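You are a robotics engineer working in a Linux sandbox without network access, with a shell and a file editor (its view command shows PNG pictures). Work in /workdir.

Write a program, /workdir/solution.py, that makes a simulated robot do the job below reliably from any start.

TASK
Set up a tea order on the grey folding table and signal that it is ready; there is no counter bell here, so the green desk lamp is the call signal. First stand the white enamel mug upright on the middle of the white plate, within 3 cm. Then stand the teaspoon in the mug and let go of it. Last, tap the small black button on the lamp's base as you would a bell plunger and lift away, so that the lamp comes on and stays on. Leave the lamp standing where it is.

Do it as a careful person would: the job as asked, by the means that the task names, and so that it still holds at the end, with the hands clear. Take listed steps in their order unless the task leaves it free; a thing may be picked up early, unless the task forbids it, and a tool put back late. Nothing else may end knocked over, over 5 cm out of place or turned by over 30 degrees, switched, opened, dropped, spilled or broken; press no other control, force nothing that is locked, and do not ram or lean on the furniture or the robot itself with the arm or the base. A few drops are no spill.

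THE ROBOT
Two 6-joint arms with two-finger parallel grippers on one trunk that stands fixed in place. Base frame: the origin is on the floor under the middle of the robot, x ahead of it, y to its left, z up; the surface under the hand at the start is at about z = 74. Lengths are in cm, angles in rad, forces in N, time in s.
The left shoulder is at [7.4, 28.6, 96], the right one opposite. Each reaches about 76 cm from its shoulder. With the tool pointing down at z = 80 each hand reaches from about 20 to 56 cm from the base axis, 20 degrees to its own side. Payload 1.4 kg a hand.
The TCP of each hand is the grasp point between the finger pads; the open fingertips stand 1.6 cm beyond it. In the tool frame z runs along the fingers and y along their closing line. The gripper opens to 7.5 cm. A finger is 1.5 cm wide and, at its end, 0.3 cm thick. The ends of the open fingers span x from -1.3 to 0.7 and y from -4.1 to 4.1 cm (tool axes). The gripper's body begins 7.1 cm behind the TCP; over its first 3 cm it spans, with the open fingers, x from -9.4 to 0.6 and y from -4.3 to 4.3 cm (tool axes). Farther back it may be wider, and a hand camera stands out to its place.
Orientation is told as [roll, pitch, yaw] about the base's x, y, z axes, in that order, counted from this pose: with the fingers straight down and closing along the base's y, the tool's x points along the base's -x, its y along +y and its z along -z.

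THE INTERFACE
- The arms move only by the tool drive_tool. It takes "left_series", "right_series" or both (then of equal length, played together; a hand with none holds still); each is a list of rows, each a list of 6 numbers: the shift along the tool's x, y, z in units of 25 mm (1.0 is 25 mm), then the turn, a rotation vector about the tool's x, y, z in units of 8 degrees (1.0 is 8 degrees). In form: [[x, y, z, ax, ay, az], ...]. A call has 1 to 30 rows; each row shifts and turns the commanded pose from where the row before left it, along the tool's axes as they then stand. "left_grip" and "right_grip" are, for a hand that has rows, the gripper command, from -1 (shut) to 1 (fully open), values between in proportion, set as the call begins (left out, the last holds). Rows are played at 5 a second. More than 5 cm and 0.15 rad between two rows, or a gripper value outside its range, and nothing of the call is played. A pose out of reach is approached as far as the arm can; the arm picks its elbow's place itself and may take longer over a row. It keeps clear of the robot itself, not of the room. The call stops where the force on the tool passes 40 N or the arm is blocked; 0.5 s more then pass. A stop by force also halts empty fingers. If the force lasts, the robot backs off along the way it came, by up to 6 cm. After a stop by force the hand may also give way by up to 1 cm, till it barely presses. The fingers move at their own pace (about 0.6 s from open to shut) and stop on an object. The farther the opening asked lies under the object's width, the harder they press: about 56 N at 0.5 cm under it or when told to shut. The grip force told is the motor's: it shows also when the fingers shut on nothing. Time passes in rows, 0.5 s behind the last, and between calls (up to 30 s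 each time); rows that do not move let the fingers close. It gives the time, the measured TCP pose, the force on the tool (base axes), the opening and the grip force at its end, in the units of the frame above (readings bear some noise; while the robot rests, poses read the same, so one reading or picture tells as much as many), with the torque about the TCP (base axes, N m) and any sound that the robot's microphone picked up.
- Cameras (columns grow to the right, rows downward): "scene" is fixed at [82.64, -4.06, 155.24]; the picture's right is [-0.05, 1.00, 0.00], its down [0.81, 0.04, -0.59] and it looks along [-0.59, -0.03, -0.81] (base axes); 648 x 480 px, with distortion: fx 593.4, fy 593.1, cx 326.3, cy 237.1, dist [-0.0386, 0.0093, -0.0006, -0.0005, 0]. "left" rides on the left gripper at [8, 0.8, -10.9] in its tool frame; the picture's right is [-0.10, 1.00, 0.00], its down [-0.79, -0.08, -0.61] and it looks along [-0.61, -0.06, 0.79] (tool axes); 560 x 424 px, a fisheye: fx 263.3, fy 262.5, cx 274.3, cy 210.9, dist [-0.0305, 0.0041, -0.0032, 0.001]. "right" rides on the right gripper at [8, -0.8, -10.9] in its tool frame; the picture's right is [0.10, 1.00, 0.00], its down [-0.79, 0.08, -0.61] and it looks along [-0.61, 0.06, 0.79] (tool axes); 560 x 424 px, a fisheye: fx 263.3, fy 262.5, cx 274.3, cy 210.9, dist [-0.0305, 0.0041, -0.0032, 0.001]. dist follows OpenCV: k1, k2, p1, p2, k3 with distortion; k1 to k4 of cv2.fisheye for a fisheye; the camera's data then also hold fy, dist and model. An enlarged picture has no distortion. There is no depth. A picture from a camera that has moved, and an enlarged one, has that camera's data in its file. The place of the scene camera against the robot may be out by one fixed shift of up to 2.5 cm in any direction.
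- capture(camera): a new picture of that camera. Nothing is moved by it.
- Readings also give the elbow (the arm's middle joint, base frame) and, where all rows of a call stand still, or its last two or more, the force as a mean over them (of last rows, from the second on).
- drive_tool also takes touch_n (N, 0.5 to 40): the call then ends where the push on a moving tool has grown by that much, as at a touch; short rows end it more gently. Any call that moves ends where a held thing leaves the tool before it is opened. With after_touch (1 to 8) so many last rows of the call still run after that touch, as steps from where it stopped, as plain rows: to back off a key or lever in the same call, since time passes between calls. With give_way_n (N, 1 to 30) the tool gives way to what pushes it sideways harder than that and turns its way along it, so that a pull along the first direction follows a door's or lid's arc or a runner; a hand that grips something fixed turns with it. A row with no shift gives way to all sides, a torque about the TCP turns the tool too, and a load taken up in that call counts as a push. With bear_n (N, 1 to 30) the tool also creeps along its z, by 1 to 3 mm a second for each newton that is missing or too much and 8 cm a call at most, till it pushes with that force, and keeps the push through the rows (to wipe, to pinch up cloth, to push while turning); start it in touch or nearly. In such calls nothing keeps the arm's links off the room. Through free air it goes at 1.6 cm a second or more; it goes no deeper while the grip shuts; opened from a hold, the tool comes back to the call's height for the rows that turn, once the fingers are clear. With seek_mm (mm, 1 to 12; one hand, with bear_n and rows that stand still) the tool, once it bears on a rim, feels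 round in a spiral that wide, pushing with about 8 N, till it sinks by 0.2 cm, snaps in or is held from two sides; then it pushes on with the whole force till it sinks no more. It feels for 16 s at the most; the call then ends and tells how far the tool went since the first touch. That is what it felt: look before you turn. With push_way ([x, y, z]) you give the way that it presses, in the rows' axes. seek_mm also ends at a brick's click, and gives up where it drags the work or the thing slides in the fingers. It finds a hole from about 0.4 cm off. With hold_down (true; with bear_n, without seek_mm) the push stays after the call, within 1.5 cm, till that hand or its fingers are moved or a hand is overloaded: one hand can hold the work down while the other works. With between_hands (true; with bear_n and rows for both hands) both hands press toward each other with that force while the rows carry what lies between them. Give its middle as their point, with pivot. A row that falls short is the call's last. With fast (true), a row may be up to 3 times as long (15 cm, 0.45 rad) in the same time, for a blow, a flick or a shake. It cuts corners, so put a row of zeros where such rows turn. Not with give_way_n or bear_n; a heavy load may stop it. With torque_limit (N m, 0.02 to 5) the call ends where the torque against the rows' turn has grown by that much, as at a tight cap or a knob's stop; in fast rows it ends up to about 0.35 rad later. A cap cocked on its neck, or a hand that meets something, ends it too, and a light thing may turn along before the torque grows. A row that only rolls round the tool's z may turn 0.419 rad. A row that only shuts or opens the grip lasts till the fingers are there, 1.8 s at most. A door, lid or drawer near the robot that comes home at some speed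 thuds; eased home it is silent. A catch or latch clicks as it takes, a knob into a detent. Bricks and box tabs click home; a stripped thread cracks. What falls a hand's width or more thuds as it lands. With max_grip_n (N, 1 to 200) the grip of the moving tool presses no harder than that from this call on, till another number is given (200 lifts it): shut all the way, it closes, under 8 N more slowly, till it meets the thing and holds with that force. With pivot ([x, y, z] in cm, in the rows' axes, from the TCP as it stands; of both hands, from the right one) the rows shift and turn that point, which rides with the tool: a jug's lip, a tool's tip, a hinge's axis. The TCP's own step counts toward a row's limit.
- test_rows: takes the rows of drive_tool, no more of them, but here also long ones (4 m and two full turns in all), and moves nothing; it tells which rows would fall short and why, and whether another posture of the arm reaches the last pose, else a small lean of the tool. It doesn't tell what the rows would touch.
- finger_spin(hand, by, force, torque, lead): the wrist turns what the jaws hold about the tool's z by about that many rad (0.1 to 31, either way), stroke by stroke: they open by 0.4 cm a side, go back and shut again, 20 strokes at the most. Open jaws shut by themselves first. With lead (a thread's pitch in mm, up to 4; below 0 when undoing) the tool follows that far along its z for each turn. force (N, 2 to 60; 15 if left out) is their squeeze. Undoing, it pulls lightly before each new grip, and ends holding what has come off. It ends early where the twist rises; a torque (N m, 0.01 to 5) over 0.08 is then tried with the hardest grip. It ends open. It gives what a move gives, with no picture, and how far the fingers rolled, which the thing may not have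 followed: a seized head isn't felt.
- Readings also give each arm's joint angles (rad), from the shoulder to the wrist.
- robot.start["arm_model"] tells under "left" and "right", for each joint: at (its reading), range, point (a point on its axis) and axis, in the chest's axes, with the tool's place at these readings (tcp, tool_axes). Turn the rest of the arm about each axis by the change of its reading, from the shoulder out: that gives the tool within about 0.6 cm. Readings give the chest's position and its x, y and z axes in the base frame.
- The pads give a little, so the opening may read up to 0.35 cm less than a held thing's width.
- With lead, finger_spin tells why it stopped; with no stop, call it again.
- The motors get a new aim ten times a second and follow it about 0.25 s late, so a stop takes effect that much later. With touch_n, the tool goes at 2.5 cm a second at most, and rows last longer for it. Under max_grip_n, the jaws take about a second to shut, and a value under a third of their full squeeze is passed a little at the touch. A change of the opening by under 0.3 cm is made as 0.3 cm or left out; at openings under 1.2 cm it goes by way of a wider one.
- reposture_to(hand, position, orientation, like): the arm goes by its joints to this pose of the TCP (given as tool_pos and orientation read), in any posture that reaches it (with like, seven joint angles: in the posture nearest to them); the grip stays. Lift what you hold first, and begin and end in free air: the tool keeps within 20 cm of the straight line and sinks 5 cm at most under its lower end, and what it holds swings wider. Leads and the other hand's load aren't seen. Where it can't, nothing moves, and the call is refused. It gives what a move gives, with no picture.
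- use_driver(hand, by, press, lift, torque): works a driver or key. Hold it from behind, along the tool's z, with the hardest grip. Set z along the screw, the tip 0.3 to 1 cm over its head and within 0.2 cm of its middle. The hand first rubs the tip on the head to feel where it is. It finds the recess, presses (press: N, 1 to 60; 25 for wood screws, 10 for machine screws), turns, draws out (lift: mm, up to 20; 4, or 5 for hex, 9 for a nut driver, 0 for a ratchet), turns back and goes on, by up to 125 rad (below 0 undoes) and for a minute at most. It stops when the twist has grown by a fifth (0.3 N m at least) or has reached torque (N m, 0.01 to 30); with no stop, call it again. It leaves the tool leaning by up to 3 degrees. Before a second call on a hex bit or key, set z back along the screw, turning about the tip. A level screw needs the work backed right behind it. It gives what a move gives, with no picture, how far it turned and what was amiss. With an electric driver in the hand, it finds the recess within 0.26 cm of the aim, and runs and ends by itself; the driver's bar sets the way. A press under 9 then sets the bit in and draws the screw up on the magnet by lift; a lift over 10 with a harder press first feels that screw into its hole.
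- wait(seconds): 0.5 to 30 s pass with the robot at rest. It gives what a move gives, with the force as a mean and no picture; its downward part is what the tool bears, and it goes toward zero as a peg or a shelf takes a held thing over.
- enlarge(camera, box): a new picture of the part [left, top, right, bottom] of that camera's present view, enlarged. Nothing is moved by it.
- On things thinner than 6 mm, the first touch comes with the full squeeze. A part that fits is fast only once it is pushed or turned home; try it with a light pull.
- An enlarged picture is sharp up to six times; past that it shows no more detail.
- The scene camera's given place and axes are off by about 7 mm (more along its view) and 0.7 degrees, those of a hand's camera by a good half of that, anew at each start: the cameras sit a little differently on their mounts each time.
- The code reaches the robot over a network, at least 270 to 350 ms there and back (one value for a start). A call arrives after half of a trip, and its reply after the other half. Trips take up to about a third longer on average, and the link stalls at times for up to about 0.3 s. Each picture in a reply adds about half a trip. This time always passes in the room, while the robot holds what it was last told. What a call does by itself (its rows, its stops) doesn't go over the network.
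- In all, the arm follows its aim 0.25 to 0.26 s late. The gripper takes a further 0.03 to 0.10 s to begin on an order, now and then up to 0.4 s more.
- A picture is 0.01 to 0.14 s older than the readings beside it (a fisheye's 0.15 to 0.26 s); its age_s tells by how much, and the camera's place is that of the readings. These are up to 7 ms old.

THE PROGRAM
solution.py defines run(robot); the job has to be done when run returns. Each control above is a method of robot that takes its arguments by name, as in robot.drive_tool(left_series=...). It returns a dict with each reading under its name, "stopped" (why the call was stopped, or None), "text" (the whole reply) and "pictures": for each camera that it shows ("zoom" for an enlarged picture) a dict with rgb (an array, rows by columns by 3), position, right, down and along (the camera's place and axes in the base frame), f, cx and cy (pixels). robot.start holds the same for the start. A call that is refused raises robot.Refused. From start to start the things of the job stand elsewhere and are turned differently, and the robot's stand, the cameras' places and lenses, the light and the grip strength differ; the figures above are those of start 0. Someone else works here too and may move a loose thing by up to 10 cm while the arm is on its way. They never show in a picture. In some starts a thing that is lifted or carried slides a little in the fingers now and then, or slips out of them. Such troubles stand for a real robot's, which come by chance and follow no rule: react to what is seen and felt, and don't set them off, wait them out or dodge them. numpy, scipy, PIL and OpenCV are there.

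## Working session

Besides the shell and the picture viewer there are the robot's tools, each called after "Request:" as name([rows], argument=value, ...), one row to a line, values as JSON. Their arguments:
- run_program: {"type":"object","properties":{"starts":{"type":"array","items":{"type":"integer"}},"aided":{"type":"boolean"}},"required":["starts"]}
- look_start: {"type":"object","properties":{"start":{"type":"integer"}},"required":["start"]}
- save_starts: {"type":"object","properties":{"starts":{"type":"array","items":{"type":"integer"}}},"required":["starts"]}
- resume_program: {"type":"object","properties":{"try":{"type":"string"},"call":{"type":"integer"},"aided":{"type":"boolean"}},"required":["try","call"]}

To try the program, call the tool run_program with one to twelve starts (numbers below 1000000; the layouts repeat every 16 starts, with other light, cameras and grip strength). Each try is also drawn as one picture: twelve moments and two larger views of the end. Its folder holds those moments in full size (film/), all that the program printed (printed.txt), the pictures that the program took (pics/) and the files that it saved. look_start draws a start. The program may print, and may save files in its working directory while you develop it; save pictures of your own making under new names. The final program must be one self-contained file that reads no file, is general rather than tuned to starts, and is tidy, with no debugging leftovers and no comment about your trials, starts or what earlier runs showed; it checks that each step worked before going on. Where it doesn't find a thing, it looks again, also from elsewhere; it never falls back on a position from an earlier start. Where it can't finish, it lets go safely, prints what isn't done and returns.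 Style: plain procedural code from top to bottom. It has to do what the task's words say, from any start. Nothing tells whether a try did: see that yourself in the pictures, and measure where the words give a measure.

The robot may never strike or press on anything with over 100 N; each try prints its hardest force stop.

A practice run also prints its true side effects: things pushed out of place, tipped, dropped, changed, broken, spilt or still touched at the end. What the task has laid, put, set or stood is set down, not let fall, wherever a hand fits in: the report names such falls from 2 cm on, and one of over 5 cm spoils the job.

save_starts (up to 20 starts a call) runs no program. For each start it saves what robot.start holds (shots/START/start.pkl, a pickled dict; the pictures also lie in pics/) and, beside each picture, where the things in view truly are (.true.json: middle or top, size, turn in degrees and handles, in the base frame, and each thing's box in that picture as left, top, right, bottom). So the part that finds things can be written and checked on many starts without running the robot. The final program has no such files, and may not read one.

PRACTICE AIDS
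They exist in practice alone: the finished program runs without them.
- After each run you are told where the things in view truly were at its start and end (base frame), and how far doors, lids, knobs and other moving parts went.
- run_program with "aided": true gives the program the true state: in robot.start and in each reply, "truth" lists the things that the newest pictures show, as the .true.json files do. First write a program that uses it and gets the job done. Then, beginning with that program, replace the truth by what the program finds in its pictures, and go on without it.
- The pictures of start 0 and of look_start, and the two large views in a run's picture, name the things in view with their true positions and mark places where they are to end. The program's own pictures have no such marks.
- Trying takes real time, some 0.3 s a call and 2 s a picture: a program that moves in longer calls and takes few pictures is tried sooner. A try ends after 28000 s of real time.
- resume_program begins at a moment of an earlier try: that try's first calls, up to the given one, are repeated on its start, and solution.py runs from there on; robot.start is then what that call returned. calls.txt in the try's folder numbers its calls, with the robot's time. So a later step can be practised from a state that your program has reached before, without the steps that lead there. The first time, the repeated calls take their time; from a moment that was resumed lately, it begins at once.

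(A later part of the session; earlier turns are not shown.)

Request:
run_program(starts=[106,107,108,109,110,111,112,115], aided=false)

```text
start 106: the program ran to its end; ended at 238 s after 143 calls; force stops 0; side effects: none; picture: runs/027_start106/film.png
truly, at the start (base frame, cm): enamel mug middle [57.5, -23.3, 78.0], turned -90.0 degrees; side plate middle [33.3, -12.5, 75.0], turned 116.0 degrees; teaspoon middle [41.3, 16.4, 74.7], turned -93.0 degrees; lamp button middle [54.2, 12.3, 76.6], slid to -0.0 (shut 0.0, open 0.3); lamp gooseneck middle [60.7, 8.2, 96.7], turned to -0.0 degrees (shut -70.0, open 70.0); lamp neck middle [59.5, 13.7, 91.3], turned to 0.2 degrees (shut -35.0, open 30.0); lamp shade middle [62.7, 1.4, 97.9], turned to 0.0 degrees (shut -50.0, open 40.0); desk lamp middle [59.2, 10.3, 80.8], turned -90.0 degrees
truly, at the end (base frame, cm): enamel mug middle [33.2, -13.1, 78.6], turned -78.0 degrees; side plate middle [33.3, -12.5, 75.0], turned 116.0 degrees; teaspoon middle [35.0, -11.8, 80.5], turned -169.0 degrees; lamp button middle [54.2, 12.3, 76.6], slid to -0.0 (shut 0.0, open 0.3); lamp neck middle [59.5, 13.7, 91.3], turned to 0.3 degrees (shut -35.0, open 30.0); packet of labels middle [60.8, 23.6, 74.6], turned -90.0 degrees
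truly, parts that move: lamp button slides from 0 (shut) to 3 (open) mm: -0 at the start, -0 to -0 on the way, -0 at the end; lamp gooseneck turns from -70 (shut) to 70 (open) degrees: -0 at the start, -0 to -0 on the way, -0 at the end; lamp neck turns from -35 (shut) to 30 (open) degrees: 0.2 at the start, 0.2 to 0.3 on the way, 0.3 at the end; lamp shade turns from -50 (shut) to 40 (open) degrees: 0 at the start, 0 to 0.1 on the way, 0.1 at the end; locking tongue turns from 0 (shut) to 60 (open) degrees: -6 at the start, -6 to -6 on the way, -6 at the end; locking tab turns from 0 (shut) to 90 (open) degrees: -0 at the start, -0 to -0 on the way, -0 at the end
Done: mug on the plate
Done: teaspoon in the mug
Done: lamp on

start 107: the program ran to its end; ended at 230 s after 136 calls; force stops 0; side effects: none; picture: runs/027_start107/film.png
truly, at the start (base frame, cm): enamel mug middle [59.3, -17.6, 78.0], turned -90.0 degrees; side plate middle [40.2, -6.5, 75.0], turned 112.0 degrees; teaspoon middle [41.8, 15.5, 74.7], turned -7.0 degrees; lamp button middle [54.2, 22.3, 76.6], slid to -0.0 (shut 0.0, open 0.3); lamp gooseneck middle [60.7, 18.2, 96.7], turned to -0.0 degrees (shut -70.0, open 70.0); lamp neck middle [59.5, 23.7, 91.3], turned to 0.2 degrees (shut -35.0, open 30.0); lamp shade middle [62.7, 11.4, 97.9], turned to 0.0 degrees (shut -50.0, open 40.0); desk lamp middle [59.2, 20.3, 80.8], turned -90.0 degrees; packet of labels middle [60.8, 33.6, 74.6], turned -90.0 degrees
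truly, at the end (base frame, cm): enamel mug middle [40.5, -7.2, 78.6], turned -80.0 degrees; side plate middle [40.2, -6.5, 75.0], turned 112.0 degrees; teaspoon middle [39.7, -3.6, 80.6], turned -64.0 degrees; lamp button middle [54.2, 22.3, 76.6], slid to -0.0 (shut 0.0, open 0.3); lamp neck middle [59.5, 23.7, 91.3], turned to 0.3 degrees (shut -35.0, open 30.0); lamp gooseneck middle [60.7, 18.2, 96.7], turned to -0.0 degrees (shut -70.0, open 70.0); packet of labels middle [60.8, 33.6, 74.6], turned -90.0 degrees; desk lamp middle [59.2, 20.3, 80.8], turned -90.0 degrees; lamp shade middle [62.7, 11.4, 97.8], turned to 0.1 degrees (shut -50.0, open 40.0)
truly, parts that move: lamp button slides from 0 (shut) to 3 (open) mm: -0 at the start, -0 to -0 on the way, -0 at the end; lamp gooseneck turns from -70 (shut) to 70 (open) degrees: -0 at the start, -0 to -0 on the way, -0 at the end; lamp neck turns from -35 (shut) to 30 (open) degrees: 0.2 at the start, 0.2 to 0.3 on the way, 0.3 at the end; lamp shade turns from -50 (shut) to 40 (open) degrees: 0 at the start, 0 to 0.1 on the way, 0.1 at the end; locking tongue turns from 0 (shut) to 60 (open) degrees: -6 at the start, -6 to -6 on the way, -6 at the end; locking tab turns from 0 (shut) to 90 (open) degrees: -0 at the start, -0 to -0 on the way, -0 at the end
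Done: mug on the plate
Done: teaspoon in the mug
Done: lamp on

start 108: the program ran to its end; ended at 295 s after 172 calls; force stops 0; side effects: none; picture: runs/027_start108/film.png
truly, at the start (base frame, cm): enamel mug middle [59.9, -7.0, 78.0], turned -90.0 degrees; side plate middle [33.2, -13.5, 75.0], turned 131.0 degrees; teaspoon middle [38.3, 17.9, 74.7], turned 91.0 degrees; lamp button middle [54.2, 12.3, 76.6], slid to -0.0 (shut 0.0, open 0.3); lamp shade middle [62.7, 1.4, 97.9], turned to 0.0 degrees (shut -50.0, open 40.0); desk lamp middle [59.2, 10.3, 80.8], turned -90.0 degrees; packet of labels middle [60.8, 23.6, 74.6], turned -90.0 degrees
truly, at the end (base frame, cm): enamel mug middle [33.2, -13.5, 78.6], turned -99.0 degrees; side plate middle [33.2, -13.5, 75.0], turned 131.0 degrees; teaspoon middle [33.5, -14.2, 80.6], turned 87.0 degrees; lamp button middle [54.2, 12.3, 76.6], slid to -0.0 (shut 0.0, open 0.3); lamp neck middle [59.5, 13.7, 91.3], turned to 0.3 degrees (shut -35.0, open 30.0); packet of labels middle [60.8, 23.6, 74.6], turned -90.0 degrees; lamp gooseneck middle [60.7, 8.2, 96.7], turned to -0.0 degrees (shut -70.0, open 70.0)
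truly, parts that move: lamp button slides from 0 (shut) to 3 (open) mm: -0 at the start, -0 to -0 on the way, -0 at the end; lamp shade turns from -50 (shut) to 40 (open) degrees: 0 at the start, 0 to 0.1 on the way, 0.1 at the end; lamp gooseneck turns from -70 (shut) to 70 (open) degrees: -0 at the start, -0 to -0 on the way, -0 at the end; lamp neck turns from -35 (shut) to 30 (open) degrees: 0.2 at the start, 0.2 to 0.3 on the way, 0.3 at the end
Trying the mug again: the mug did not come along: stopped in row 5 (right hand): the held thing left the tool; the commanded pose is now the measured one
Done: mug on the plate
Done: teaspoon in the mug
Done: lamp on

start 109: the program ran to its end; ended at 241 s after 140 calls; force stops 0; side effects: none; picture: runs/027_start109/film.png
truly, at the start (base frame, cm): enamel mug middle [69.7, -9.4, 78.0], turned -90.0 degrees; side plate middle [47.7, -17.2, 75.0], turned 18.0 degrees; teaspoon middle [46.6, 10.4, 74.7], turned -119.0 degrees; lamp button middle [59.2, 17.3, 76.6], slid to -0.0 (shut 0.0, open 0.3); lamp gooseneck middle [65.7, 13.2, 96.7], turned to -0.0 degrees (shut -70.0, open 70.0); lamp neck middle [64.5, 18.7, 91.3], turned to 0.2 degrees (shut -35.0, open 30.0); lamp shade middle [67.7, 6.4, 97.9], turned to 0.0 degrees (shut -50.0, open 40.0); desk lamp middle [64.2, 15.3, 80.8], turned -90.0 degrees
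truly, at the end (base frame, cm): enamel mug middle [47.1, -18.5, 78.6], turned -94.0 degrees; side plate middle [47.7, -17.2, 75.0], turned 18.0 degrees; teaspoon middle [49.4, -18.5, 80.9], turned 165.0 degrees; lamp button middle [59.2, 17.3, 76.6], slid to -0.0 (shut 0.0, open 0.3); lamp neck middle [64.5, 18.7, 91.3], turned to 0.3 degrees (shut -35.0, open 30.0)
truly, parts that move: lamp button slides from 0 (shut) to 3 (open) mm: -0 at the start, -0 to -0 on the way, -0 at the end; lamp gooseneck turns from -70 (shut) to 70 (open) degrees: -0 at the start, -0 to -0 on the way, -0 at the end; lamp neck turns from -35 (shut) to 30 (open) degrees: 0.2 at the start, 0.2 to 0.3 on the way, 0.3 at the end; lamp shade turns from -50 (shut) to 40 (open) degrees: 0 at the start, 0 to 0.1 on the way, 0.1 at the end
Done: mug on the plate
Done: teaspoon in the mug
Done: lamp on

start 110: the program ran to its end; ended at 233 s after 135 calls; force stops 0; side effects: none; picture: runs/027_start110/film.png
truly, at the start (base frame, cm): enamel mug middle [60.6, -7.6, 78.0], turned -90.0 degrees; side plate middle [34.9, -7.9, 75.0], turned 24.0 degrees; teaspoon middle [45.8, 13.8, 74.7], turned 98.0 degrees; lamp button middle [54.2, 12.3, 76.6], slid to -0.0 (shut 0.0, open 0.3); lamp gooseneck middle [60.7, 8.2, 96.7], turned to -0.0 degrees (shut -70.0, open 70.0); lamp shade middle [62.7, 1.4, 97.9], turned to 0.0 degrees (shut -50.0, open 40.0); desk lamp middle [59.2, 10.3, 80.8], turned -90.0 degrees
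truly, at the end (base frame, cm): enamel mug middle [35.1, -8.2, 78.6], turned -97.0 degrees; side plate middle [34.9, -7.9, 75.0], turned 24.0 degrees; teaspoon middle [35.8, -9.3, 80.9], turned 100.0 degrees; lamp button middle [54.2, 12.3, 76.6], slid to -0.0 (shut 0.0, open 0.3); lamp neck middle [59.4, 13.7, 91.3], turned to 0.3 degrees (shut -35.0, open 30.0); packet of labels middle [60.8, 23.6, 74.6], turned -90.0 degrees
truly, parts that move: lamp button slides from 0 (shut) to 3 (open) mm: -0 at the start, -0 to -0 on the way, -0 at the end; lamp gooseneck turns from -70 (shut) to 70 (open) degrees: -0 at the start, -0 to -0 on the way, -0 at the end; lamp shade turns from -50 (shut) to 40 (open) degrees: 0 at the start, 0 to 0.1 on the way, 0.1 at the end; lamp neck turns from -35 (shut) to 30 (open) degrees: 0.2 at the start, 0.2 to 0.3 on the way, 0.3 at the end
Done: mug on the plate
Done: teaspoon in the mug
Done: lamp on

start 111: the program ran to its end; ended at 309 s after 182 calls; force stops 0; side effects: none; picture: runs/027_start111/film.png
truly, at the start (base frame, cm): enamel mug middle [52.9, -18.5, 78.0], turned -90.0 degrees; side plate middle [33.3, -0.7, 75.0], turned -67.0 degrees; teaspoon middle [34.0, 28.1, 74.7], turned -174.0 degrees; lamp button middle [54.2, 22.3, 76.6], slid to -0.0 (shut 0.0, open 0.3); lamp gooseneck middle [60.7, 18.2, 96.7], turned to -0.0 degrees (shut -70.0, open 70.0); lamp neck middle [59.5, 23.7, 91.3], turned to 0.2 degrees (shut -35.0, open 30.0); lamp shade middle [62.7, 11.4, 97.9], turned to 0.0 degrees (shut -50.0, open 40.0); desk lamp middle [59.2, 20.3, 80.8], turned -90.0 degrees
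truly, at the end (base frame, cm): enamel mug middle [34.1, -1.1, 78.6], turned -86.0 degrees; side plate middle [33.3, -0.7, 75.0], turned -68.0 degrees; teaspoon middle [36.1, 1.2, 80.6], turned -145.0 degrees; lamp button middle [54.2, 22.3, 76.6], slid to -0.0 (shut 0.0, open 0.3); lamp neck middle [59.4, 23.7, 91.3], turned to 0.3 degrees (shut -35.0, open 30.0); lamp gooseneck middle [60.7, 18.2, 96.7], turned to -0.0 degrees (shut -70.0, open 70.0); packet of labels middle [60.8, 33.6, 74.6], turned -90.0 degrees; desk lamp middle [59.2, 20.3, 80.8], turned -90.0 degrees
truly, parts that move: lamp button slides from 0 (shut) to 3 (open) mm: -0 at the start, -0 to -0 on the way, -0 at the end; lamp gooseneck turns from -70 (shut) to 70 (open) degrees: -0 at the start, -0 to -0 on the way, -0 at the end; lamp neck turns from -35 (shut) to 30 (open) degrees: 0.2 at the start, 0.2 to 0.3 on the way, 0.3 at the end; lamp shade turns from -50 (shut) to 40 (open) degrees: 0 at the start, 0 to 0.1 on the way, 0.1 at the end; locking tongue turns from 0 (shut) to 60 (open) degrees: -6 at the start, -6 to -6 on the way, -6 at the end; locking tab turns from 0 (shut) to 90 (open) degrees: -0 at the start, -0 to -0 on the way, -0 at the end
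Trying the mug again: the mug did not come along: stopped in row 5 (right hand): the held thing left the tool; the commanded pose is now the measured one
Trying the mug again: the mug is no longer where it was
Done: mug on the plate
Done: teaspoon in the mug
Done: lamp on

start 112: the program ran to its end; ended at 242 s after 135 calls; force stops 0; side effects: none; picture: runs/027_start112/film.png
truly, at the start (base frame, cm): enamel mug middle [54.6, -20.8, 78.0], turned -90.0 degrees; side plate middle [34.6, -20.0, 75.0], turned -73.0 degrees; teaspoon middle [23.9, 15.1, 74.7], turned -93.0 degrees; lamp button middle [54.2, 12.3, 76.6], slid to -0.0 (shut 0.0, open 0.3); lamp gooseneck middle [60.7, 8.2, 96.7], turned to -0.0 degrees (shut -70.0, open 70.0); lamp neck middle [59.5, 13.7, 91.3], turned to 0.2 degrees (shut -35.0, open 30.0); lamp shade middle [62.7, 1.4, 97.9], turned to 0.0 degrees (shut -50.0, open 40.0); desk lamp middle [59.2, 10.3, 80.8], turned -90.0 degrees
truly, at the end (base frame, cm): enamel mug middle [34.8, -20.9, 78.6], turned -77.0 degrees; side plate middle [34.6, -20.0, 75.0], turned -73.0 degrees; teaspoon middle [35.4, -20.7, 80.3], turned 148.0 degrees; lamp button middle [54.2, 12.3, 76.6], slid to -0.0 (shut 0.0, open 0.3); lamp neck middle [59.5, 13.7, 91.3], turned to 0.3 degrees (shut -35.0, open 30.0); packet of labels middle [60.8, 23.6, 74.6], turned -90.0 degrees
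truly, parts that move: lamp button slides from 0 (shut) to 3 (open) mm: -0 at the start, -0 to -0 on the way, -0 at the end; lamp gooseneck turns from -70 (shut) to 70 (open) degrees: -0 at the start, -0 to -0 on the way, -0 at the end; lamp neck turns from -35 (shut) to 30 (open) degrees: 0.2 at the start, 0.2 to 0.3 on the way, 0.3 at the end; lamp shade turns from -50 (shut) to 40 (open) degrees: 0 at the start, 0 to 0.1 on the way, 0.1 at the end; locking tongue turns from 0 (shut) to 60 (open) degrees: -6 at the start, -6 to -6 on the way, -6 at the end; locking tab turns from 0 (shut) to 90 (open) degrees: -0 at the start, -0 to -0 on the way, -0 at the end
Done: mug on the plate
Done: teaspoon in the mug
Done: lamp on

start 115: the program ran to its end; ended at 289 s after 170 calls; force stops 0; side effects: none; picture: runs/027_start115/film.png
truly, at the start (base frame, cm): enamel mug middle [64.5, -9.0, 78.0], turned -90.0 degrees; side plate middle [44.8, -12.8, 75.0], turned -88.0 degrees; teaspoon middle [36.1, 5.5, 74.7], turned 46.0 degrees; lamp button middle [54.2, 17.3, 76.6], slid to -0.0 (shut 0.0, open 0.3); lamp gooseneck middle [60.7, 13.2, 96.7], turned to -0.0 degrees (shut -70.0, open 70.0); lamp neck middle [59.5, 18.7, 91.3], turned to 0.2 degrees (shut -35.0, open 30.0); lamp shade middle [62.7, 6.4, 97.9], turned to 0.0 degrees (shut -50.0, open 40.0); desk lamp middle [59.2, 15.3, 80.8], turned -90.0 degrees
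truly, at the end (base frame, cm): enamel mug middle [44.0, -15.1, 78.6], turned -108.0 degrees; side plate middle [44.8, -12.8, 75.0], turned -88.0 degrees; teaspoon middle [46.3, -15.7, 80.9], turned 129.0 degrees; lamp button middle [54.2, 17.3, 76.6], slid to -0.0 (shut 0.0, open 0.3); lamp neck middle [59.4, 18.8, 91.3], turned to 0.3 degrees (shut -35.0, open 30.0); packet of labels middle [60.8, 28.6, 74.6], turned -90.0 degrees; lamp gooseneck middle [60.7, 13.2, 96.7], turned to -0.0 degrees (shut -70.0, open 70.0)
truly, parts that move: lamp button slides from 0 (shut) to 3 (open) mm: -0 at the start, -0 to -0 on the way, -0 at the end; lamp gooseneck turns from -70 (shut) to 70 (open) degrees: -0 at the start, -0 to -0 on the way, -0 at the end; lamp neck turns from -35 (shut) to 30 (open) degrees: 0.2 at the start, 0.2 to 0.3 on the way, 0.3 at the end; lamp shade turns from -50 (shut) to 40 (open) degrees: 0 at the start, 0 to 0.1 on the way, 0.1 at the end
Done: mug on the plate
Done: teaspoon in the mug
Done: lamp on
```

```bash
cd /workdir && ls runs/027_start106 runs/027_start106/film && python3 -c "
from PIL import Image
print(Image.open('runs/027_start106/film.png').size)
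import glob
for f in sorted(glob.glob('runs/027_start106/film/*'))[-4:]: print(f, Image.open(f).size if f.endswith(('png','jpg')) else '')
"
```

```text
runs/027_start106:
calls.txt
film
film.png
pics
printed.txt
solution.py

runs/027_start106/film:
00_0s.png
01_18s.png
02_37s.png
03_57s.png
04_75s.png
05_87s.png
06_101s.png
07_117s.png
08_149s.png
09_177s.png
10_214s.png
11_238s.png
(1280, 1000)
runs/027_start106/film/08_149s.png (640, 400)
runs/027_start106/film/09_177s.png (640, 400)
runs/027_start106/film/10_214s.png (640, 400)
runs/027_start106/film/11_238s.png (640, 400)
```

View /workdir/runs/027_start115/film.png

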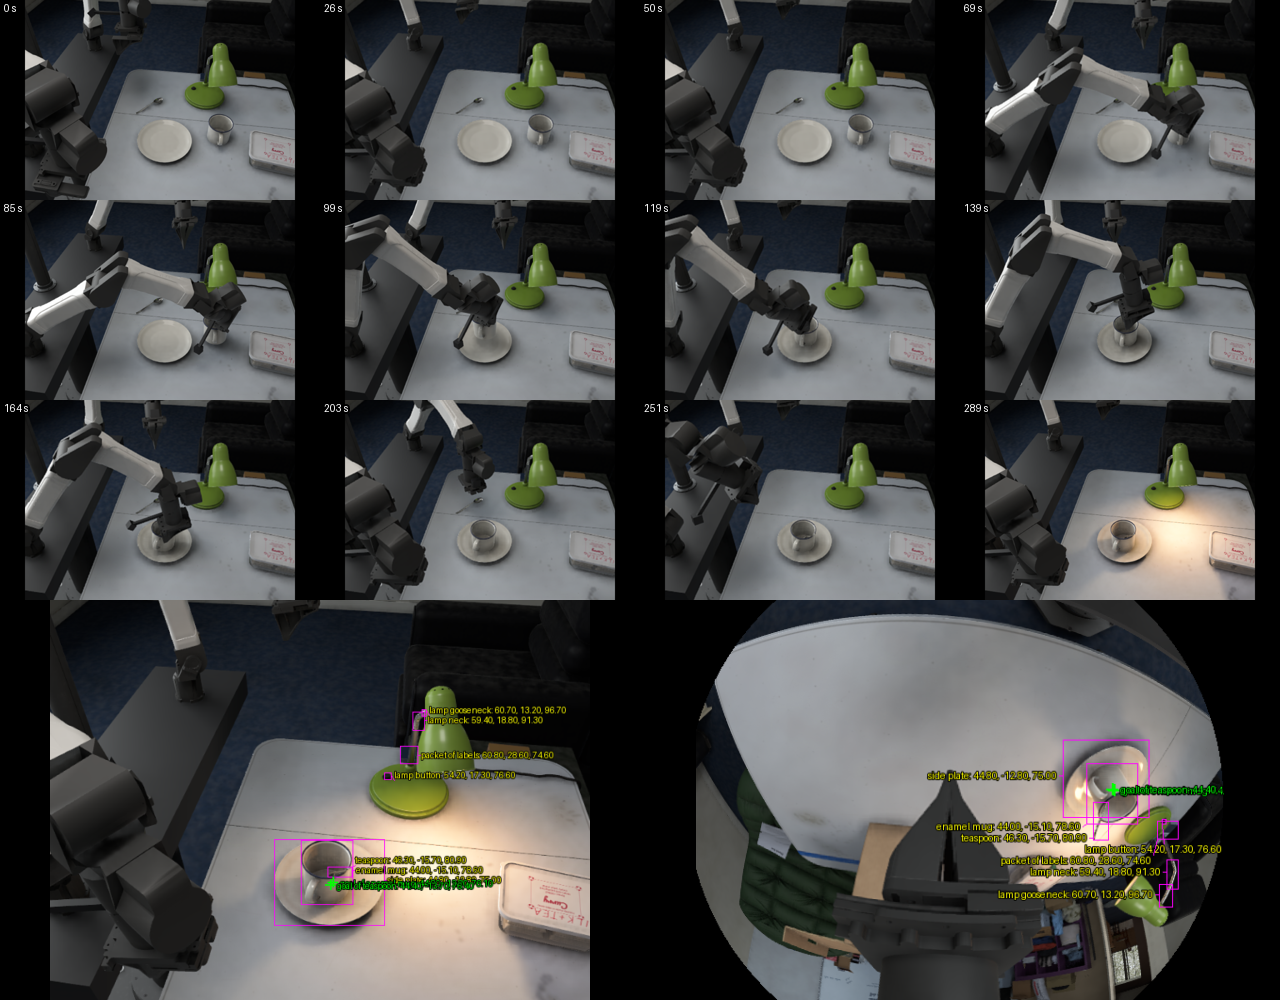

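```bash
cd /workdir && sed -n 520,1060p solution.py
```

```text
    cell, spots = 0.4, 0
    for pic in pics:
        view, X = top_view(pic, np.r_[centre[:2], TABLE + 1.1], int(reach / cell) + 12, cell)
        spot = cv2.GaussianBlur(view[..., 3], (0, 0), 2.0) - 1.5 * cv2.GaussianBlur(view[..., 3], (0, 0), 7.0)
        light = np.clip((cv2.blur(view[..., 0], (17, 17)) - pic['light'] + 1.2) / 0.6, 0, 1)
        spots += np.maximum(spot, 0) * light * in_view(pic, project(pic, X)) * (cv2.blur(view[..., 2], (9, 9)) < 0.2)
    spots, X = spots[12:-12, 12:-12], X[12:-12, 12:-12]
    peaks = (spots == cv2.dilate(spots, np.ones((9, 9)))) & (X[..., 0] < FARTHEST)
    return X[peaks][np.argsort(-spots[peaks])[:count]]


def at_rest(world, spoons):
    """The middles, directions and upper sides of lying spoons, each given as [x, y, z, heading toward the bowl]."""
    way, (place, height, _) = level(spoons[:, 3]), SPOON[SPOON[:, 0] < 2].T
    bowl = ground_under(world, spoons[:, :3] + SPOON_BOWL * way)
    handle = ground_under(world, spoons[:, None, :3] + place[:, None] * way[:, None]) - (height - height[0])
    slope = ((bowl[:, None] - handle) / (SPOON_BOWL - place)).min(1)
    along = unit(way + slope[:, None] * UP)
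    return np.c_[spoons[:, :2], bowl - slope * SPOON_BOWL + SPOON_MIDDLE], along, np.cross(along, np.cross(UP, way))


def lying_spoon_scores(pics, world, spoons):
    """How well each picture shows each lying spoon, with the mottled shine of its bowl."""
    centres, along, face = at_rest(world, spoons)
    offsets = grid(SPOON_BOWL + np.array([-1.1, 0, 1.1]), [-0.7, 0, 0.7])[:, :, None, None]
    bowl = centres + offsets[:, 0] * along + offsets[:, 1] * np.cross(face, along)
    mottle = np.array([at_pixels(pic['maps'], project(pic, bowl))[..., 3].mean(0) for pic in pics])
    return np.multiply(*spoon_scores(pics, centres, along, face)) * mottle


def refine_spoon(pics, world, spoon):
    for step in (0.5, 0.25, 0.12):
        around = np.arange(-2, 3) * step
        tries = grid(1.5 * around, around, 7 * around)
        spoons = spoon + np.c_[tries[:, :1] * level(spoon[3]) + tries[:, 1:2] * level(spoon[3] + 90), tries[:, 2]]
        scores = lying_spoon_scores(pics, world, spoons)
        best = (scores ** 2).sum(0).argmax()
        spoon = spoons[best]
    return np.r_[at_rest(world, spoon[None])[0][0], spoon[3]], scores[:, best]


def find_spoon(pics, world, centre, reach):
    """The lying spoon within reach of centre that fits best, and how well each picture shows it."""
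    found = []
    for bowl in bowl_places(pics, centre, reach, 10):
        tries = grid([-0.6, 0, 0.6], [-0.6, 0, 0.6], [0], np.arange(-180, 180, 4))
        spoons = np.c_[bowl + tries[:, :3] - SPOON_BOWL * level(tries[:, 3]), tries[:, 3]]
        spoon = spoons[(lying_spoon_scores(pics, world, spoons) ** 2).sum(0).argmax()]
        found += [refine_spoon(pics, world, spoon), refine_spoon(pics, world, spoon + [0, 0, 0, 180])]
    return max(found, key=lambda f: f[1].sum())


def standing_spoon_shows(pics, mug):
    """How clearly all pictures show the mug's dark blue rim broken at one place, and a handle leaning across there."""
    heading, skew, lean = grid(np.arange(0, 360, 2.5), np.arange(-45, 46, 9), np.arange(16, 49, 8)).T
    along = unit(np.tan(np.radians(lean))[:, None] * level(heading + skew) + UP)[:, None]
    handle = 3.8 * level(heading)[:, None] + np.array([-3.0, -2.2, -1.4, 1.2, 2.0, 2.8, 3.6])[:, None] * along
    breaks, streaks = [], []
    for pic in pics:
        rim = fit_rim([pic], 'mug', np.r_[mug, 0, 0], np.array([0.5, 0.5, 0.5, 0.05, 0.05]))[0]
        X = rim[:3] + (rim_points('mug', rim) - rim[:3]) * np.linspace(0.92, 1.08, 9)[:, None, None]
        tones = at_pixels(pic['maps'], project(pic, X))[..., :2]
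        line = tones.min(0)
        paler = (line - np.maximum(np.roll(line, 4, 0), np.roll(line, -4, 0))) / np.median(tones.max(0) - line, 0)
        breaks.append(maximum_filter1d(paler.max(1), 3, mode='wrap'))
        spine = rim[:3] + handle
        across = 0.75 * unit(np.cross(spine - pic['position'], along))
        apart, _ = stands_out(pic, spine, spine + across, spine - across)
        streaks.append(np.minimum(np.abs(apart[..., 0]) / 0.15, 1).mean(1))
    return (np.minimum(np.min(breaks, 0), 0.7) * np.min(streaks, 0).reshape(72, -1).max(1)).max()


def glow(pics, lamp):
    """For each picture, how bright and warm it shows points of the table that the lamp shines on."""
    around = np.linspace(-9, 9, 9)
    X = lamp_point(lamp, LIT_SPOT + grid(around, around, [0]))
    pixels = [project(pic, X) for pic in pics]
    return np.array([at_pixels(pic['maps'], px)[:, :2].sum(1) * in_view(pic, px) for pic, px in zip(pics, pixels)])


# ---------------------------------------------------------------- calibration
# A sight is a picture with points of a landmark (or of the hand itself), the pixels at which they show,
# and the direction in which each pixel counts.

def add_sight(job, pic, mark, points, pixels, across):
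    job['sights'].append((dict(pic, maps=None), mark, points, pixels, across))


def add_point_sight(job, pic, mark, point, pixel):
    add_sight(job, pic, mark, np.array([point, point]), np.array([pixel, pixel]), np.eye(2))


def add_rim_sight(job, pic, mark, kind, edges):
    which, pixels, across = (part[::3] for part in edges)
    add_sight(job, pic, mark, rim_points(kind, standing_rim(kind, (0, 0)))[which], pixels, 0.6 * across)


def add_fingertip_sights(job, pic):
    """Sight the tips of open fingers, where they stand dark against something light."""
    P, R = pic['tool']
    for side in (-1, 1):
        tip = np.array([0.5, side * (pic['opening'] / 2 + 0.25), 1.5])
        u, v = project(corrected(pic, {pic['camera']: 0 * ARM_ERROR_SIZES}), P + R @ tip).astype(int)
        patch = pic['maps'][v - 26:v + 50, u - 30:u + 31, 0]
        dark, light = np.percentile(patch[-12:], 15), np.median(patch[:16])
        finger = cv2.morphologyEx((patch < (dark + light) / 2).astype(np.uint8), cv2.MORPH_OPEN, np.ones((3, 3)))
        labels = cv2.connectedComponents(finger)[1]
        k = np.bincount(labels[-1], finger[-1]).argmax()
        rows, columns = np.nonzero(labels == k)
        end = rows <= rows.min() + 2
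        if light - dark > 0.4 and k > 0 and rows.min() > 0 and end.sum() <= 24:
            add_point_sight(job, pic, None, tip, (u - 30 + columns[end].mean(), v - 26 + rows.min()))


def calibrate(job, loss='cauchy'):
    """Adjust the errors of arms and cameras, and the landmarks' places, so that all sights agree."""
    sizes = np.concatenate(list(ERROR_SIZES.values()))

    def unpack(x):
        return dict(zip(ERROR_SIZES, np.split(x[:len(sizes)] * sizes, [15, 30]))), x[len(sizes):].reshape(-1, 2)

    def misfits(x):
        errors, marks = unpack(x)
        parts = [0.5 * x[:len(sizes)].repeat(4), (marks - job['marks']).ravel() / 20]
        for pic, mark, points, pixels, across in job['sights']:
            pic = corrected(pic, errors)
            X = pic['hand'][0] + points @ pic['hand'][1].T if mark is None else points + np.r_[marks[mark], 0]
            parts.append(((project(pic, X) - pixels) * across).sum(1))
        return np.concatenate(parts)

    x = np.r_[np.concatenate(list(job['errors'].values())) / sizes, job['marks'].ravel()]
    job['errors'], job['marks'] = unpack(least_squares(misfits, x, loss=loss, f_scale=1.5, ftol=1e-3, max_nfev=25).x)


def new_mark(job, place):
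    job['marks'] = np.vstack([job['marks'], place[:2]])
    return len(job['marks']) - 1


# ---------------------------------------------------------------- moving

def where(job, hand):
    """The hand's true pose."""
    pose = read_pose(job['reading'], hand)
    off = job['errors'][hand][:9] @ joint_levers(hand, pose[None, :3], axes_of(pose[None]))[0]
    return pose_of(pose[:3] + off[:3], turn(off[3:]) @ axes_of(pose))


def opening_of(job, hand):
    return job['reading'][hand + '_opening']


def rows_through(job, hand, poses):
    """The rows that take a hand from where it is through true poses."""
    P, R = poses[:, :3], axes_of(poses)
    for _ in range(3):
        off = job['errors'][hand][:9] @ joint_levers(hand, P, R)
        P, R = poses[:, :3] - off[:, :3], Rotation.from_rotvec(-off[:, 3:]).as_matrix() @ axes_of(poses)
    now = read_pose(job['reading'], hand)
    P, R = np.vstack([now[:3], P]), np.concatenate([axes_of(now)[None], R])
    shifts = np.einsum('nij,ni->nj', R[:-1], np.diff(P, axis=0))
    turns = Rotation.from_matrix(R[:-1].transpose(0, 2, 1) @ R[1:]).as_rotvec(degrees=True)
    return np.c_[shifts / 2.5, turns / 8].tolist()


def play(job, hand, rows, opening=None, **options):
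    """Play rows, with the fingers at an opening if one is given. Tells why they were stopped, if they were."""
    if opening is not None:
        options[hand + '_grip'] = float(2 * opening / FULL_OPENING - 1)
    for i in range(0, len(rows), 30):
        job['reading'] = job['robot'].drive_tool(**{hand + '_series': rows[i:i + 30]}, **options)
        if job['reading']['stopped'] or 'out of reach' in job['reading']['text']:
            break
    return job['reading']['stopped']


def unwound(hand, poses):
    """The poses with their headings counted the way that the wrist can turn."""
    poses = np.array(poses, float)
    ahead = heading_from_shoulder(hand, poses[..., :3])
    poses[..., 3] = ahead + wrap(poses[..., 3] - ahead)
    return poses


def chain(hand, stops, step=2.5):
    """Poses along straight legs from the first stop through the others."""
    stops = unwound(hand, stops)
    return np.vstack([between(a, b, step) for a, b in zip(stops, stops[1:])])


def move(job, hand, *stops, step=2.5, **options):
    """Go straight from stop to stop. If the other arm is in the way, it goes back toward its rest."""
    other = OTHER[hand]
    for _ in range(5):
        poses = chain(hand, [where(job, hand), *stops], step)
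        stopped = play(job, hand, rows_through(job, hand, poses) + [STILL], **options)
        if 'meet the other arm' not in job['reading']['text']:
            break
        stops = poses[np.linalg.norm(wrap(poses - where(job, hand)) / [1, 1, 1, 2, 2, 2], axis=1).argmin():]
        back = chain(other, clear_way(job, other, where(job, other), REST[other], opening_of(job, other)))
        play(job, other, rows_through(job, other, back[:3]) + [STILL])
    return stopped


def short_of(job, hand, goal):
    return np.linalg.norm(where(job, hand)[:3] - goal[:3])


def set_fingers(job, hand, opening):
    return play(job, hand, [STILL] * 4, opening)


def settle(job, hand, goal, within=0.15):
    """Take up what the soft joints have left short of a pose."""
    for _ in range(3):
        if short_of(job, hand, goal) > within:
            move(job, hand, goal)


def ease_to(job, hand, goal, force):
    """Go gently to a pose. Gives how far short of it something keeps the hand.

    Friction can feel like a touch or hold the soft joints still, so the hand counts as held only when it has
    stopped twice without gain or its command has run well ahead of it; that lead is then taken back.
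    """
    lead, halts = np.zeros(3), 0
    for _ in range(8):
        before = short_of(job, hand, goal)
        stopped = move(job, hand, goal, step=1.0, touch_n=force)
        short = short_of(job, hand, goal)
        if short < 0.3:
            return short
        lead = np.zeros(3) if stopped else lead + (goal - where(job, hand))[:3]
        halts += bool(stopped) and short > before - 0.15
        if halts == 2 or np.linalg.norm(lead) > 3.0:
            break
    move(job, hand, shifted(where(job, hand), -0.7 * lead))
    return short


def gap_to_arm(job, hand, X, planned=()):
    """The distance of points from an arm, as it stands and in any poses planned for it."""
    balls, radii, _ = arm_balls(hand, np.array([where(job, hand), *planned]), opening_of(job, hand))
    gaps = cdist(X.reshape(-1, 3), balls.reshape(-1, 3)) - np.tile(radii, len(balls))
    return gaps.min(1).reshape(X.shape[:-1])


def gaps_along(job, hand, poses, opening, load=(), touching=(), others=()):
    """For each thing and pose: the gap to the arm and its load. The finger ends may touch the things named.

    The last two entries stand for the other arm, which needs a wide berth, and for the joints' limits.
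    """
    X, radii, room = arm_balls(hand, poses, opening, load)
    gaps = gaps_to_things(X, job['world'])
    for name in set(touching) & set(gaps):
        gaps[name][:, :FINGER_END_BALLS] = np.inf
    to_arm = (gap_to_arm(job, OTHER[hand], X, others) - radii).min(1)
    return np.array([(gap - radii).min(1) for gap in gaps.values()] + [0.4 * to_arm, 40 * (room - 0.04)])


def tightness(job, hand, poses, opening, touching=()):
    """A cost for each pose that grows as its gaps close."""
    gaps = gaps_along(job, hand, poses, opening, touching=touching)
    return (0.12 * np.maximum(MARGIN - gaps, 0) ** 2 + 20 * np.maximum(0.3 - gaps, 0)).sum(0)


def with_other_at_rest(job, hand):
    """The job as it will stand once the other hand has gone to its rest."""
    other = OTHER[hand]
    resting = {other + '_tool_pos': REST[other][:3], other + '_orientation': [0, 0, 0]}
    return dict(job, reading={**job['reading'], **resting})


def clear_way(job, hand, start, goal, width):
    """The stops of the shortest way between two poses that keeps clear of things and within the joints' range."""
    detours = grid([0, -6, -12, 6], [0, -8, 8], [0, 5, 10, 16])[1:]
    ways = [[start, goal]] + [[start, shifted((start + goal) / 2, by), goal] for by in detours]
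    ways += [[start, shifted(start, by), shifted(goal, by), goal] for by in detours]
    ways += [[start, shifted(end, by), goal] for by in detours for end in (start, goal)]
    ways.sort(key=lambda way: np.linalg.norm(np.diff(way, axis=0)[:, :3], axis=1).sum())
    best, least = None, np.inf
    for way in ways:
        poses = np.vstack([start, chain(hand, way, 2.0)])
        gaps = gaps_along(job, hand, poses, width, job['load'][hand])
        ends = gaps[:, [0, -1], None]
        leaving = np.minimum(ends - 0.3 + 0.25 * cdist(poses[[0, -1], :3], poses[:, :3]), 1.0)
        wanted = np.maximum(ends - 0.2 * np.abs(ends) - 0.1, leaving).min(1)
        short = (np.minimum(wanted, MARGIN) - gaps).max()
        if short < least:
            best, least = way, short
        if least <= 0:
            break
    if least > 1.0:
        raise Setback('the %s hand has no clear way' % hand)
    return best


def travel(job, hand, goal, opening=None):
    """Go to a pose by a clear way, and set the fingers only once the hand is there."""
    way = clear_way(job, hand, where(job, hand), goal, max(opening_of(job, hand), opening or 0))
    stopped = move(job, hand, *way[1:])
    if stopped or short_of(job, hand, goal) > 4.0:
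        raise Setback('the %s hand did not arrive: %s' % (hand, stopped or 'out of reach'))
    if opening is not None and abs(opening - opening_of(job, hand)) > 0.3:
        set_fingers(job, hand, opening)


def take(job, camera):
    raw = job['robot'].capture(camera=camera)['pictures'][camera]
    return corrected(prepare(raw, camera, job['reading']), job['errors'])


def look_at(job, hand, target, distance, heading, pitch, others=()):
    """Take a picture of a place from the viewpoint most like the one asked for that leaves the other arm its poses."""
    tries = grid([0, 5, 10, 16], np.arange(-60, 61, 15), np.arange(-20, 31, 10))
    in_tool = CAMERA_IN_TOOL + (distance + tries[:, :1]) * CLEAR_OF_FINGERS
    poses = poses_with(in_tool, target, heading + tries[:, 1], pitch + tries[:, 2])
    cameras = poses[:, :3] + axes_of(poses) @ CAMERA_IN_TOOL
    rays = target + np.linspace(0.25, 1, 8)[:, None, None] * (cameras - target)
    sight = dict(gaps_to_things(rays, job['world']), arm=gap_to_arm(job, OTHER[hand], rays))
    hidden = np.min([sight[name].min(0) for name in ('lamp', 'trunk', 'mug', 'arm') if name in sight], 0) < 2.0
    clear = gaps_along(job, hand, poses, opening_of(job, hand), others=others).min(0)
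    cost = np.abs(tries) @ [0.15, 0.03, 0.07] + 3 * hidden + 4 * np.maximum(3.5 - clear, 0)
    travel(job, hand, poses[cost.argmin()], 0.0)
    return take(job, hand)


def heading_from_shoulder(hand, place):
    return heading_of(place - SHOULDER[hand])


def feel_down(job, hand, goal, beyond, step=0.4):
    """Sink to a pose, and at most some way beyond it, until the hand presses lightly on something.

    Gives how far the command has run ahead of the hand.
    """
    if ease_to(job, hand, shifted(goal, 0.8 * UP), 22) > 1.0:
        return 0.0
    lead, free = 0.0, job['reading'][hand + '_contact_force'][2]
    while lead < PRESSING_LEAD and where(job, hand)[2] > goal[2] - beyond:
        height = where(job, hand)[2] - step
        if play(job, hand, rows_through(job, hand, np.r_[goal[:2], height, goal[3:]][None])):
            return 0.0
        lead += where(job, hand)[2] - height
        if lead > 0.3 and job['reading'][hand + '_contact_force'][2] > free + PRESSING_FORCE:
            break
    return lead


def drawn_back(poses, by):
    """The poses moved back along the fingers."""
    return shifted(poses, -by * axes_of(poses)[..., 2])


def let_go(job, hand, opening, back):
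    job['load'][hand] = []
    set_fingers(job, hand, opening)
    move(job, hand, drawn_back(where(job, hand), back), step=1.2)


# ---------------------------------------------------------------- finding things

def note_marks(job):
    """Bring the places of the plate, the mug and the button up to date with their landmarks."""
    heights = {'plate': RIM['plate'][1], 'mug': RIM['mug'][1], 'button': BUTTON_ON_LAMP[2]}
    for kind, mark in job['mark'].items():
        job['world'][kind] = np.r_[job['marks'][mark], TABLE + heights[kind]]


def place_lamp(job, pics):
    """Find the lamp, and expect the button at its place on the foot. Tells whether the lamp was found."""
    lamp = find_lamp(pics)
    if lamp is not None:
        job['world'].update(lamp=lamp, button=lamp_point(lamp, BUTTON_ON_LAMP))
        job['mark'].pop('button', None)
    return lamp is not None


def sight_button(job, pic, reach):
    spot = find_button(pic, job['world']['button'], reach)
    if spot is not None:
        if 'button' not in job['mark']:
            job['mark']['button'] = new_mark(job, spot)
        add_point_sight(job, pic, job['mark']['button'], (0, 0, spot[2]), project(pic, spot))
    return spot is not None


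def first_bearings(job, pics):
    """Find the plate and the mug in each picture by itself, and calibrate roughly on them."""
    job['sights'] = []
    for kind in RIM:
        found = []
        for pic in pics:
            start = vote_for_rim(pic, kind, standing_rim(kind, (50, 0))[:3], 34)
            _, shares, edges = fit_rim([pic], kind, np.r_[start, 0, 0], np.array([3, 3, 2, 0.08, 0.08]))
            if shares[0] > 0.6:
                found.append((start, pic, edges[0]))
        if not found:
            raise Setback('the %s is not in sight' % kind)
        places = np.array([place for place, _, _ in found])
        near = cdist(places, places) < 7
        agreed = near[near.sum(1).argmax()]
        job['mark'][kind] = new_mark(job, places[agreed].mean(0))
        for _, pic, edges in compress(found, agreed):
            add_rim_sight(job, pic, job['mark'][kind], kind, edges)
    calibrate(job, 'soft_l1')
    note_marks(job)


def survey(job):
    """Look over the table with both hands, place the things and calibrate arms and cameras."""
    start = job['robot'].start
    pics = [prepare(raw, camera, start) for camera, raw in start['pictures'].items()]
    place_lamp(job, pics)
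    for aside in (0.0, 8.0, -8.0):
        for hand, lookouts in LOOKOUTS.items():
            travel(job, OTHER[hand], REST[OTHER[hand]])
            pics.append(take(job, 'scene'))
            poses = shifted(lookouts, [0, aside, 0])
            for i, pose in enumerate(poses[gaps_along(job, hand, poses, FULL_OPENING).min(0) > 1.0]):
                travel(job, hand, pose, FULL_OPENING if i == 0 else 0.0)
                pics.append(take(job, hand))
        try:
            return bearings(job, pics)
        except Setback as setback:
            print('Looking again:', setback)
    raise Setback('the things are not all to be seen')


def bearings(job, pics):
    world = job['world']
    first_bearings(job, pics)
    pics = [corrected(pic, job['errors']) for pic in pics]
    if not place_lamp(job, pics):
        raise Setback('the lamp is not in sight')
    job['sights'] = []
    for pic in pics:
        for kind in RIM:
            _, shares, edges = fit_rim([pic], kind, standing_rim(kind, world[kind]), np.array([1, 1, 0.7, 0.05, 0.05]))
            if shares[0] > 0.45:
                add_rim_sight(job, pic, job['mark'][kind], kind, edges[0])
        sight_button(job, pic, 3.5)
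        if pic.get('opening', 0) > 7:
            add_fingertip_sights(job, pic)
    calibrate(job)
    note_marks(job)
    job['pics'] = pics


def search_rim(pics, kind, expected, leeway, reach):
    """Fit a rim where it is expected or, failing that, wherever it shows within reach. Gives None if it does not."""
    fits = [fit_rim(pics, kind, expected, leeway)]
    if fits[0][1].max() < 0.7:
        fits += [fit_rim(pics, kind, np.r_[vote_for_rim(pic, kind, expected[:3], reach), 0, 0], leeway) for pic in pics]
    best = max(fits, key=lambda fit: np.linalg.norm(fit[1]))
    as_expected = np.linalg.norm(best[0][:3] - expected[:3]) < 1.2
    return best if np.linalg.norm(best[1]) > (0.42 if as_expected else LEAST_SHARE[kind]) else None


def relocate(job, kind, pics, reach=13):
    """Find the standing plate or mug anew, and let the pictures improve the calibration. Gives its rim or None."""
    world = job['world']
    found = search_rim(pics, kind, np.r_[world[kind], 0, 0], np.array([2, 2, 0.7, 0.08, 0.08]), reach)
    if found is None:
        return None
    rim, shares, edges = found
    if kind == 'mug' and off_plate_middle(world, rim) < 14:
        job['mark'].pop(kind, None)
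        world[kind] = rim[:3]
        return rim
    if kind not in job['mark'] or np.linalg.norm(rim[:2] - world[kind][:2]) > 1.0:
        job['mark'][kind] = new_mark(job, rim)
    for pic, share, edge in zip(pics, shares, edges):
        if share > 0.45:
            add_rim_sight(job, pic, job['mark'][kind], kind, edge)
    calibrate(job)
    note_marks(job)
    return standing_rim(kind, world[kind])


def recorrected(job, pics):
    return [corrected(pic, job['errors']) for pic in pics]


def all_views(job):
    return [take(job, camera) for camera in ('left', 'right', 'scene')]


# ---------------------------------------------------------------- step 1: the mug onto the plate

def inspect_mug(job, hand):
    """Look at the mug, its handle and the plate from close by."""
    world, pics = job['world'], [take(job, 'scene')]
    for turned, distance, reach in ((-15, 24, 13), (35, 24, 13), (0, 36, 25), (-45, 36, 25), (50, 40, 35)):
        heading = heading_from_shoulder(hand, world['mug']) + turned
        pics = recorrected(job, pics[-2:]) + [look_at(job, hand, world['mug'], distance, heading, 10)]
        before = world['mug']
        rim = relocate(job, 'mug', pics, reach)
        if rim is not None and turned != -15 and np.linalg.norm(rim[:2] - before[:2]) < 3:
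            pics = recorrected(job, pics)
            relocate(job, 'plate', pics)
            world['handle'] = find_handle(pics, world['mug'])[0]
            return
    raise Setback('the mug is not to be seen standing')


def foot_of(rim):
    """The middle of the mug's foot, taken down to the level of its lowest point."""
    axis = turn([rim[3], rim[4], 0]) @ UP
    return rim[:3] - RIM['mug'][1] * axis - MUG_FOOT * np.hypot(axis[0], axis[1]) * UP


def mug_grips(world):
    """Poses that pinch the mug's wall at the rim or take its handle by the sides, and how awkward each is."""
    mug, handle = world['mug'], world['handle']
    heading, pitch, side = grid(np.arange(-90, 91, 10), np.arange(0, 61, 10), [-90, 90]).T
    depth = np.interp(pitch, [10, 60], [1.8, 0.5])
    wall = poses_with(np.zeros(3), mug + 4.0 * level(heading + side) - depth[:, None] * UP, heading, pitch)
    wall_cost = np.abs(pitch - 10) / 20 + 20 * (np.abs(wrap(heading + side - handle)) < 45)
    turned, pitch = grid([-10, 0, 10], np.arange(10, 61, 10)).T
    strap = poses_with(np.zeros(3), mug + 6.7 * level(handle) - 1.8 * UP, wrap(handle + 180 + turned), pitch)
    strap_cost = HANDLE_COST + np.abs(pitch - 35) / 40 + np.abs(turned) / 15
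    return np.vstack([wall, strap]), np.r_[wall_cost, strap_cost]


def loop_grips(world):
    """Poses that reach in nearly level and pinch the top of the handle with one finger through it."""
    turned, roll = grid([-20, -10, 0, 10, 20], [-80, -70, 70, 80]).T
    place = world['mug'] + 5.4 * level(world['handle']) - 0.7 * UP
    poses = poses_with(FINGER_PAD, place, world['handle'] + turned, 0, roll)
    return poses, np.abs(turned) / 10 + (80 - np.abs(roll)) / 10


def lifted(poses, world):
    """The poses with the mug raised a little and started toward the plate."""
    way = (world['plate'] - world['mug']) * [1, 1, 0]
    return shifted(poses, CARRY_HEIGHT * UP + way * min(1, 2.0 / np.linalg.norm(way)))


def choose_mug_grip(job, hand, kind):
    """The best grip of a kind, and its cost."""
```

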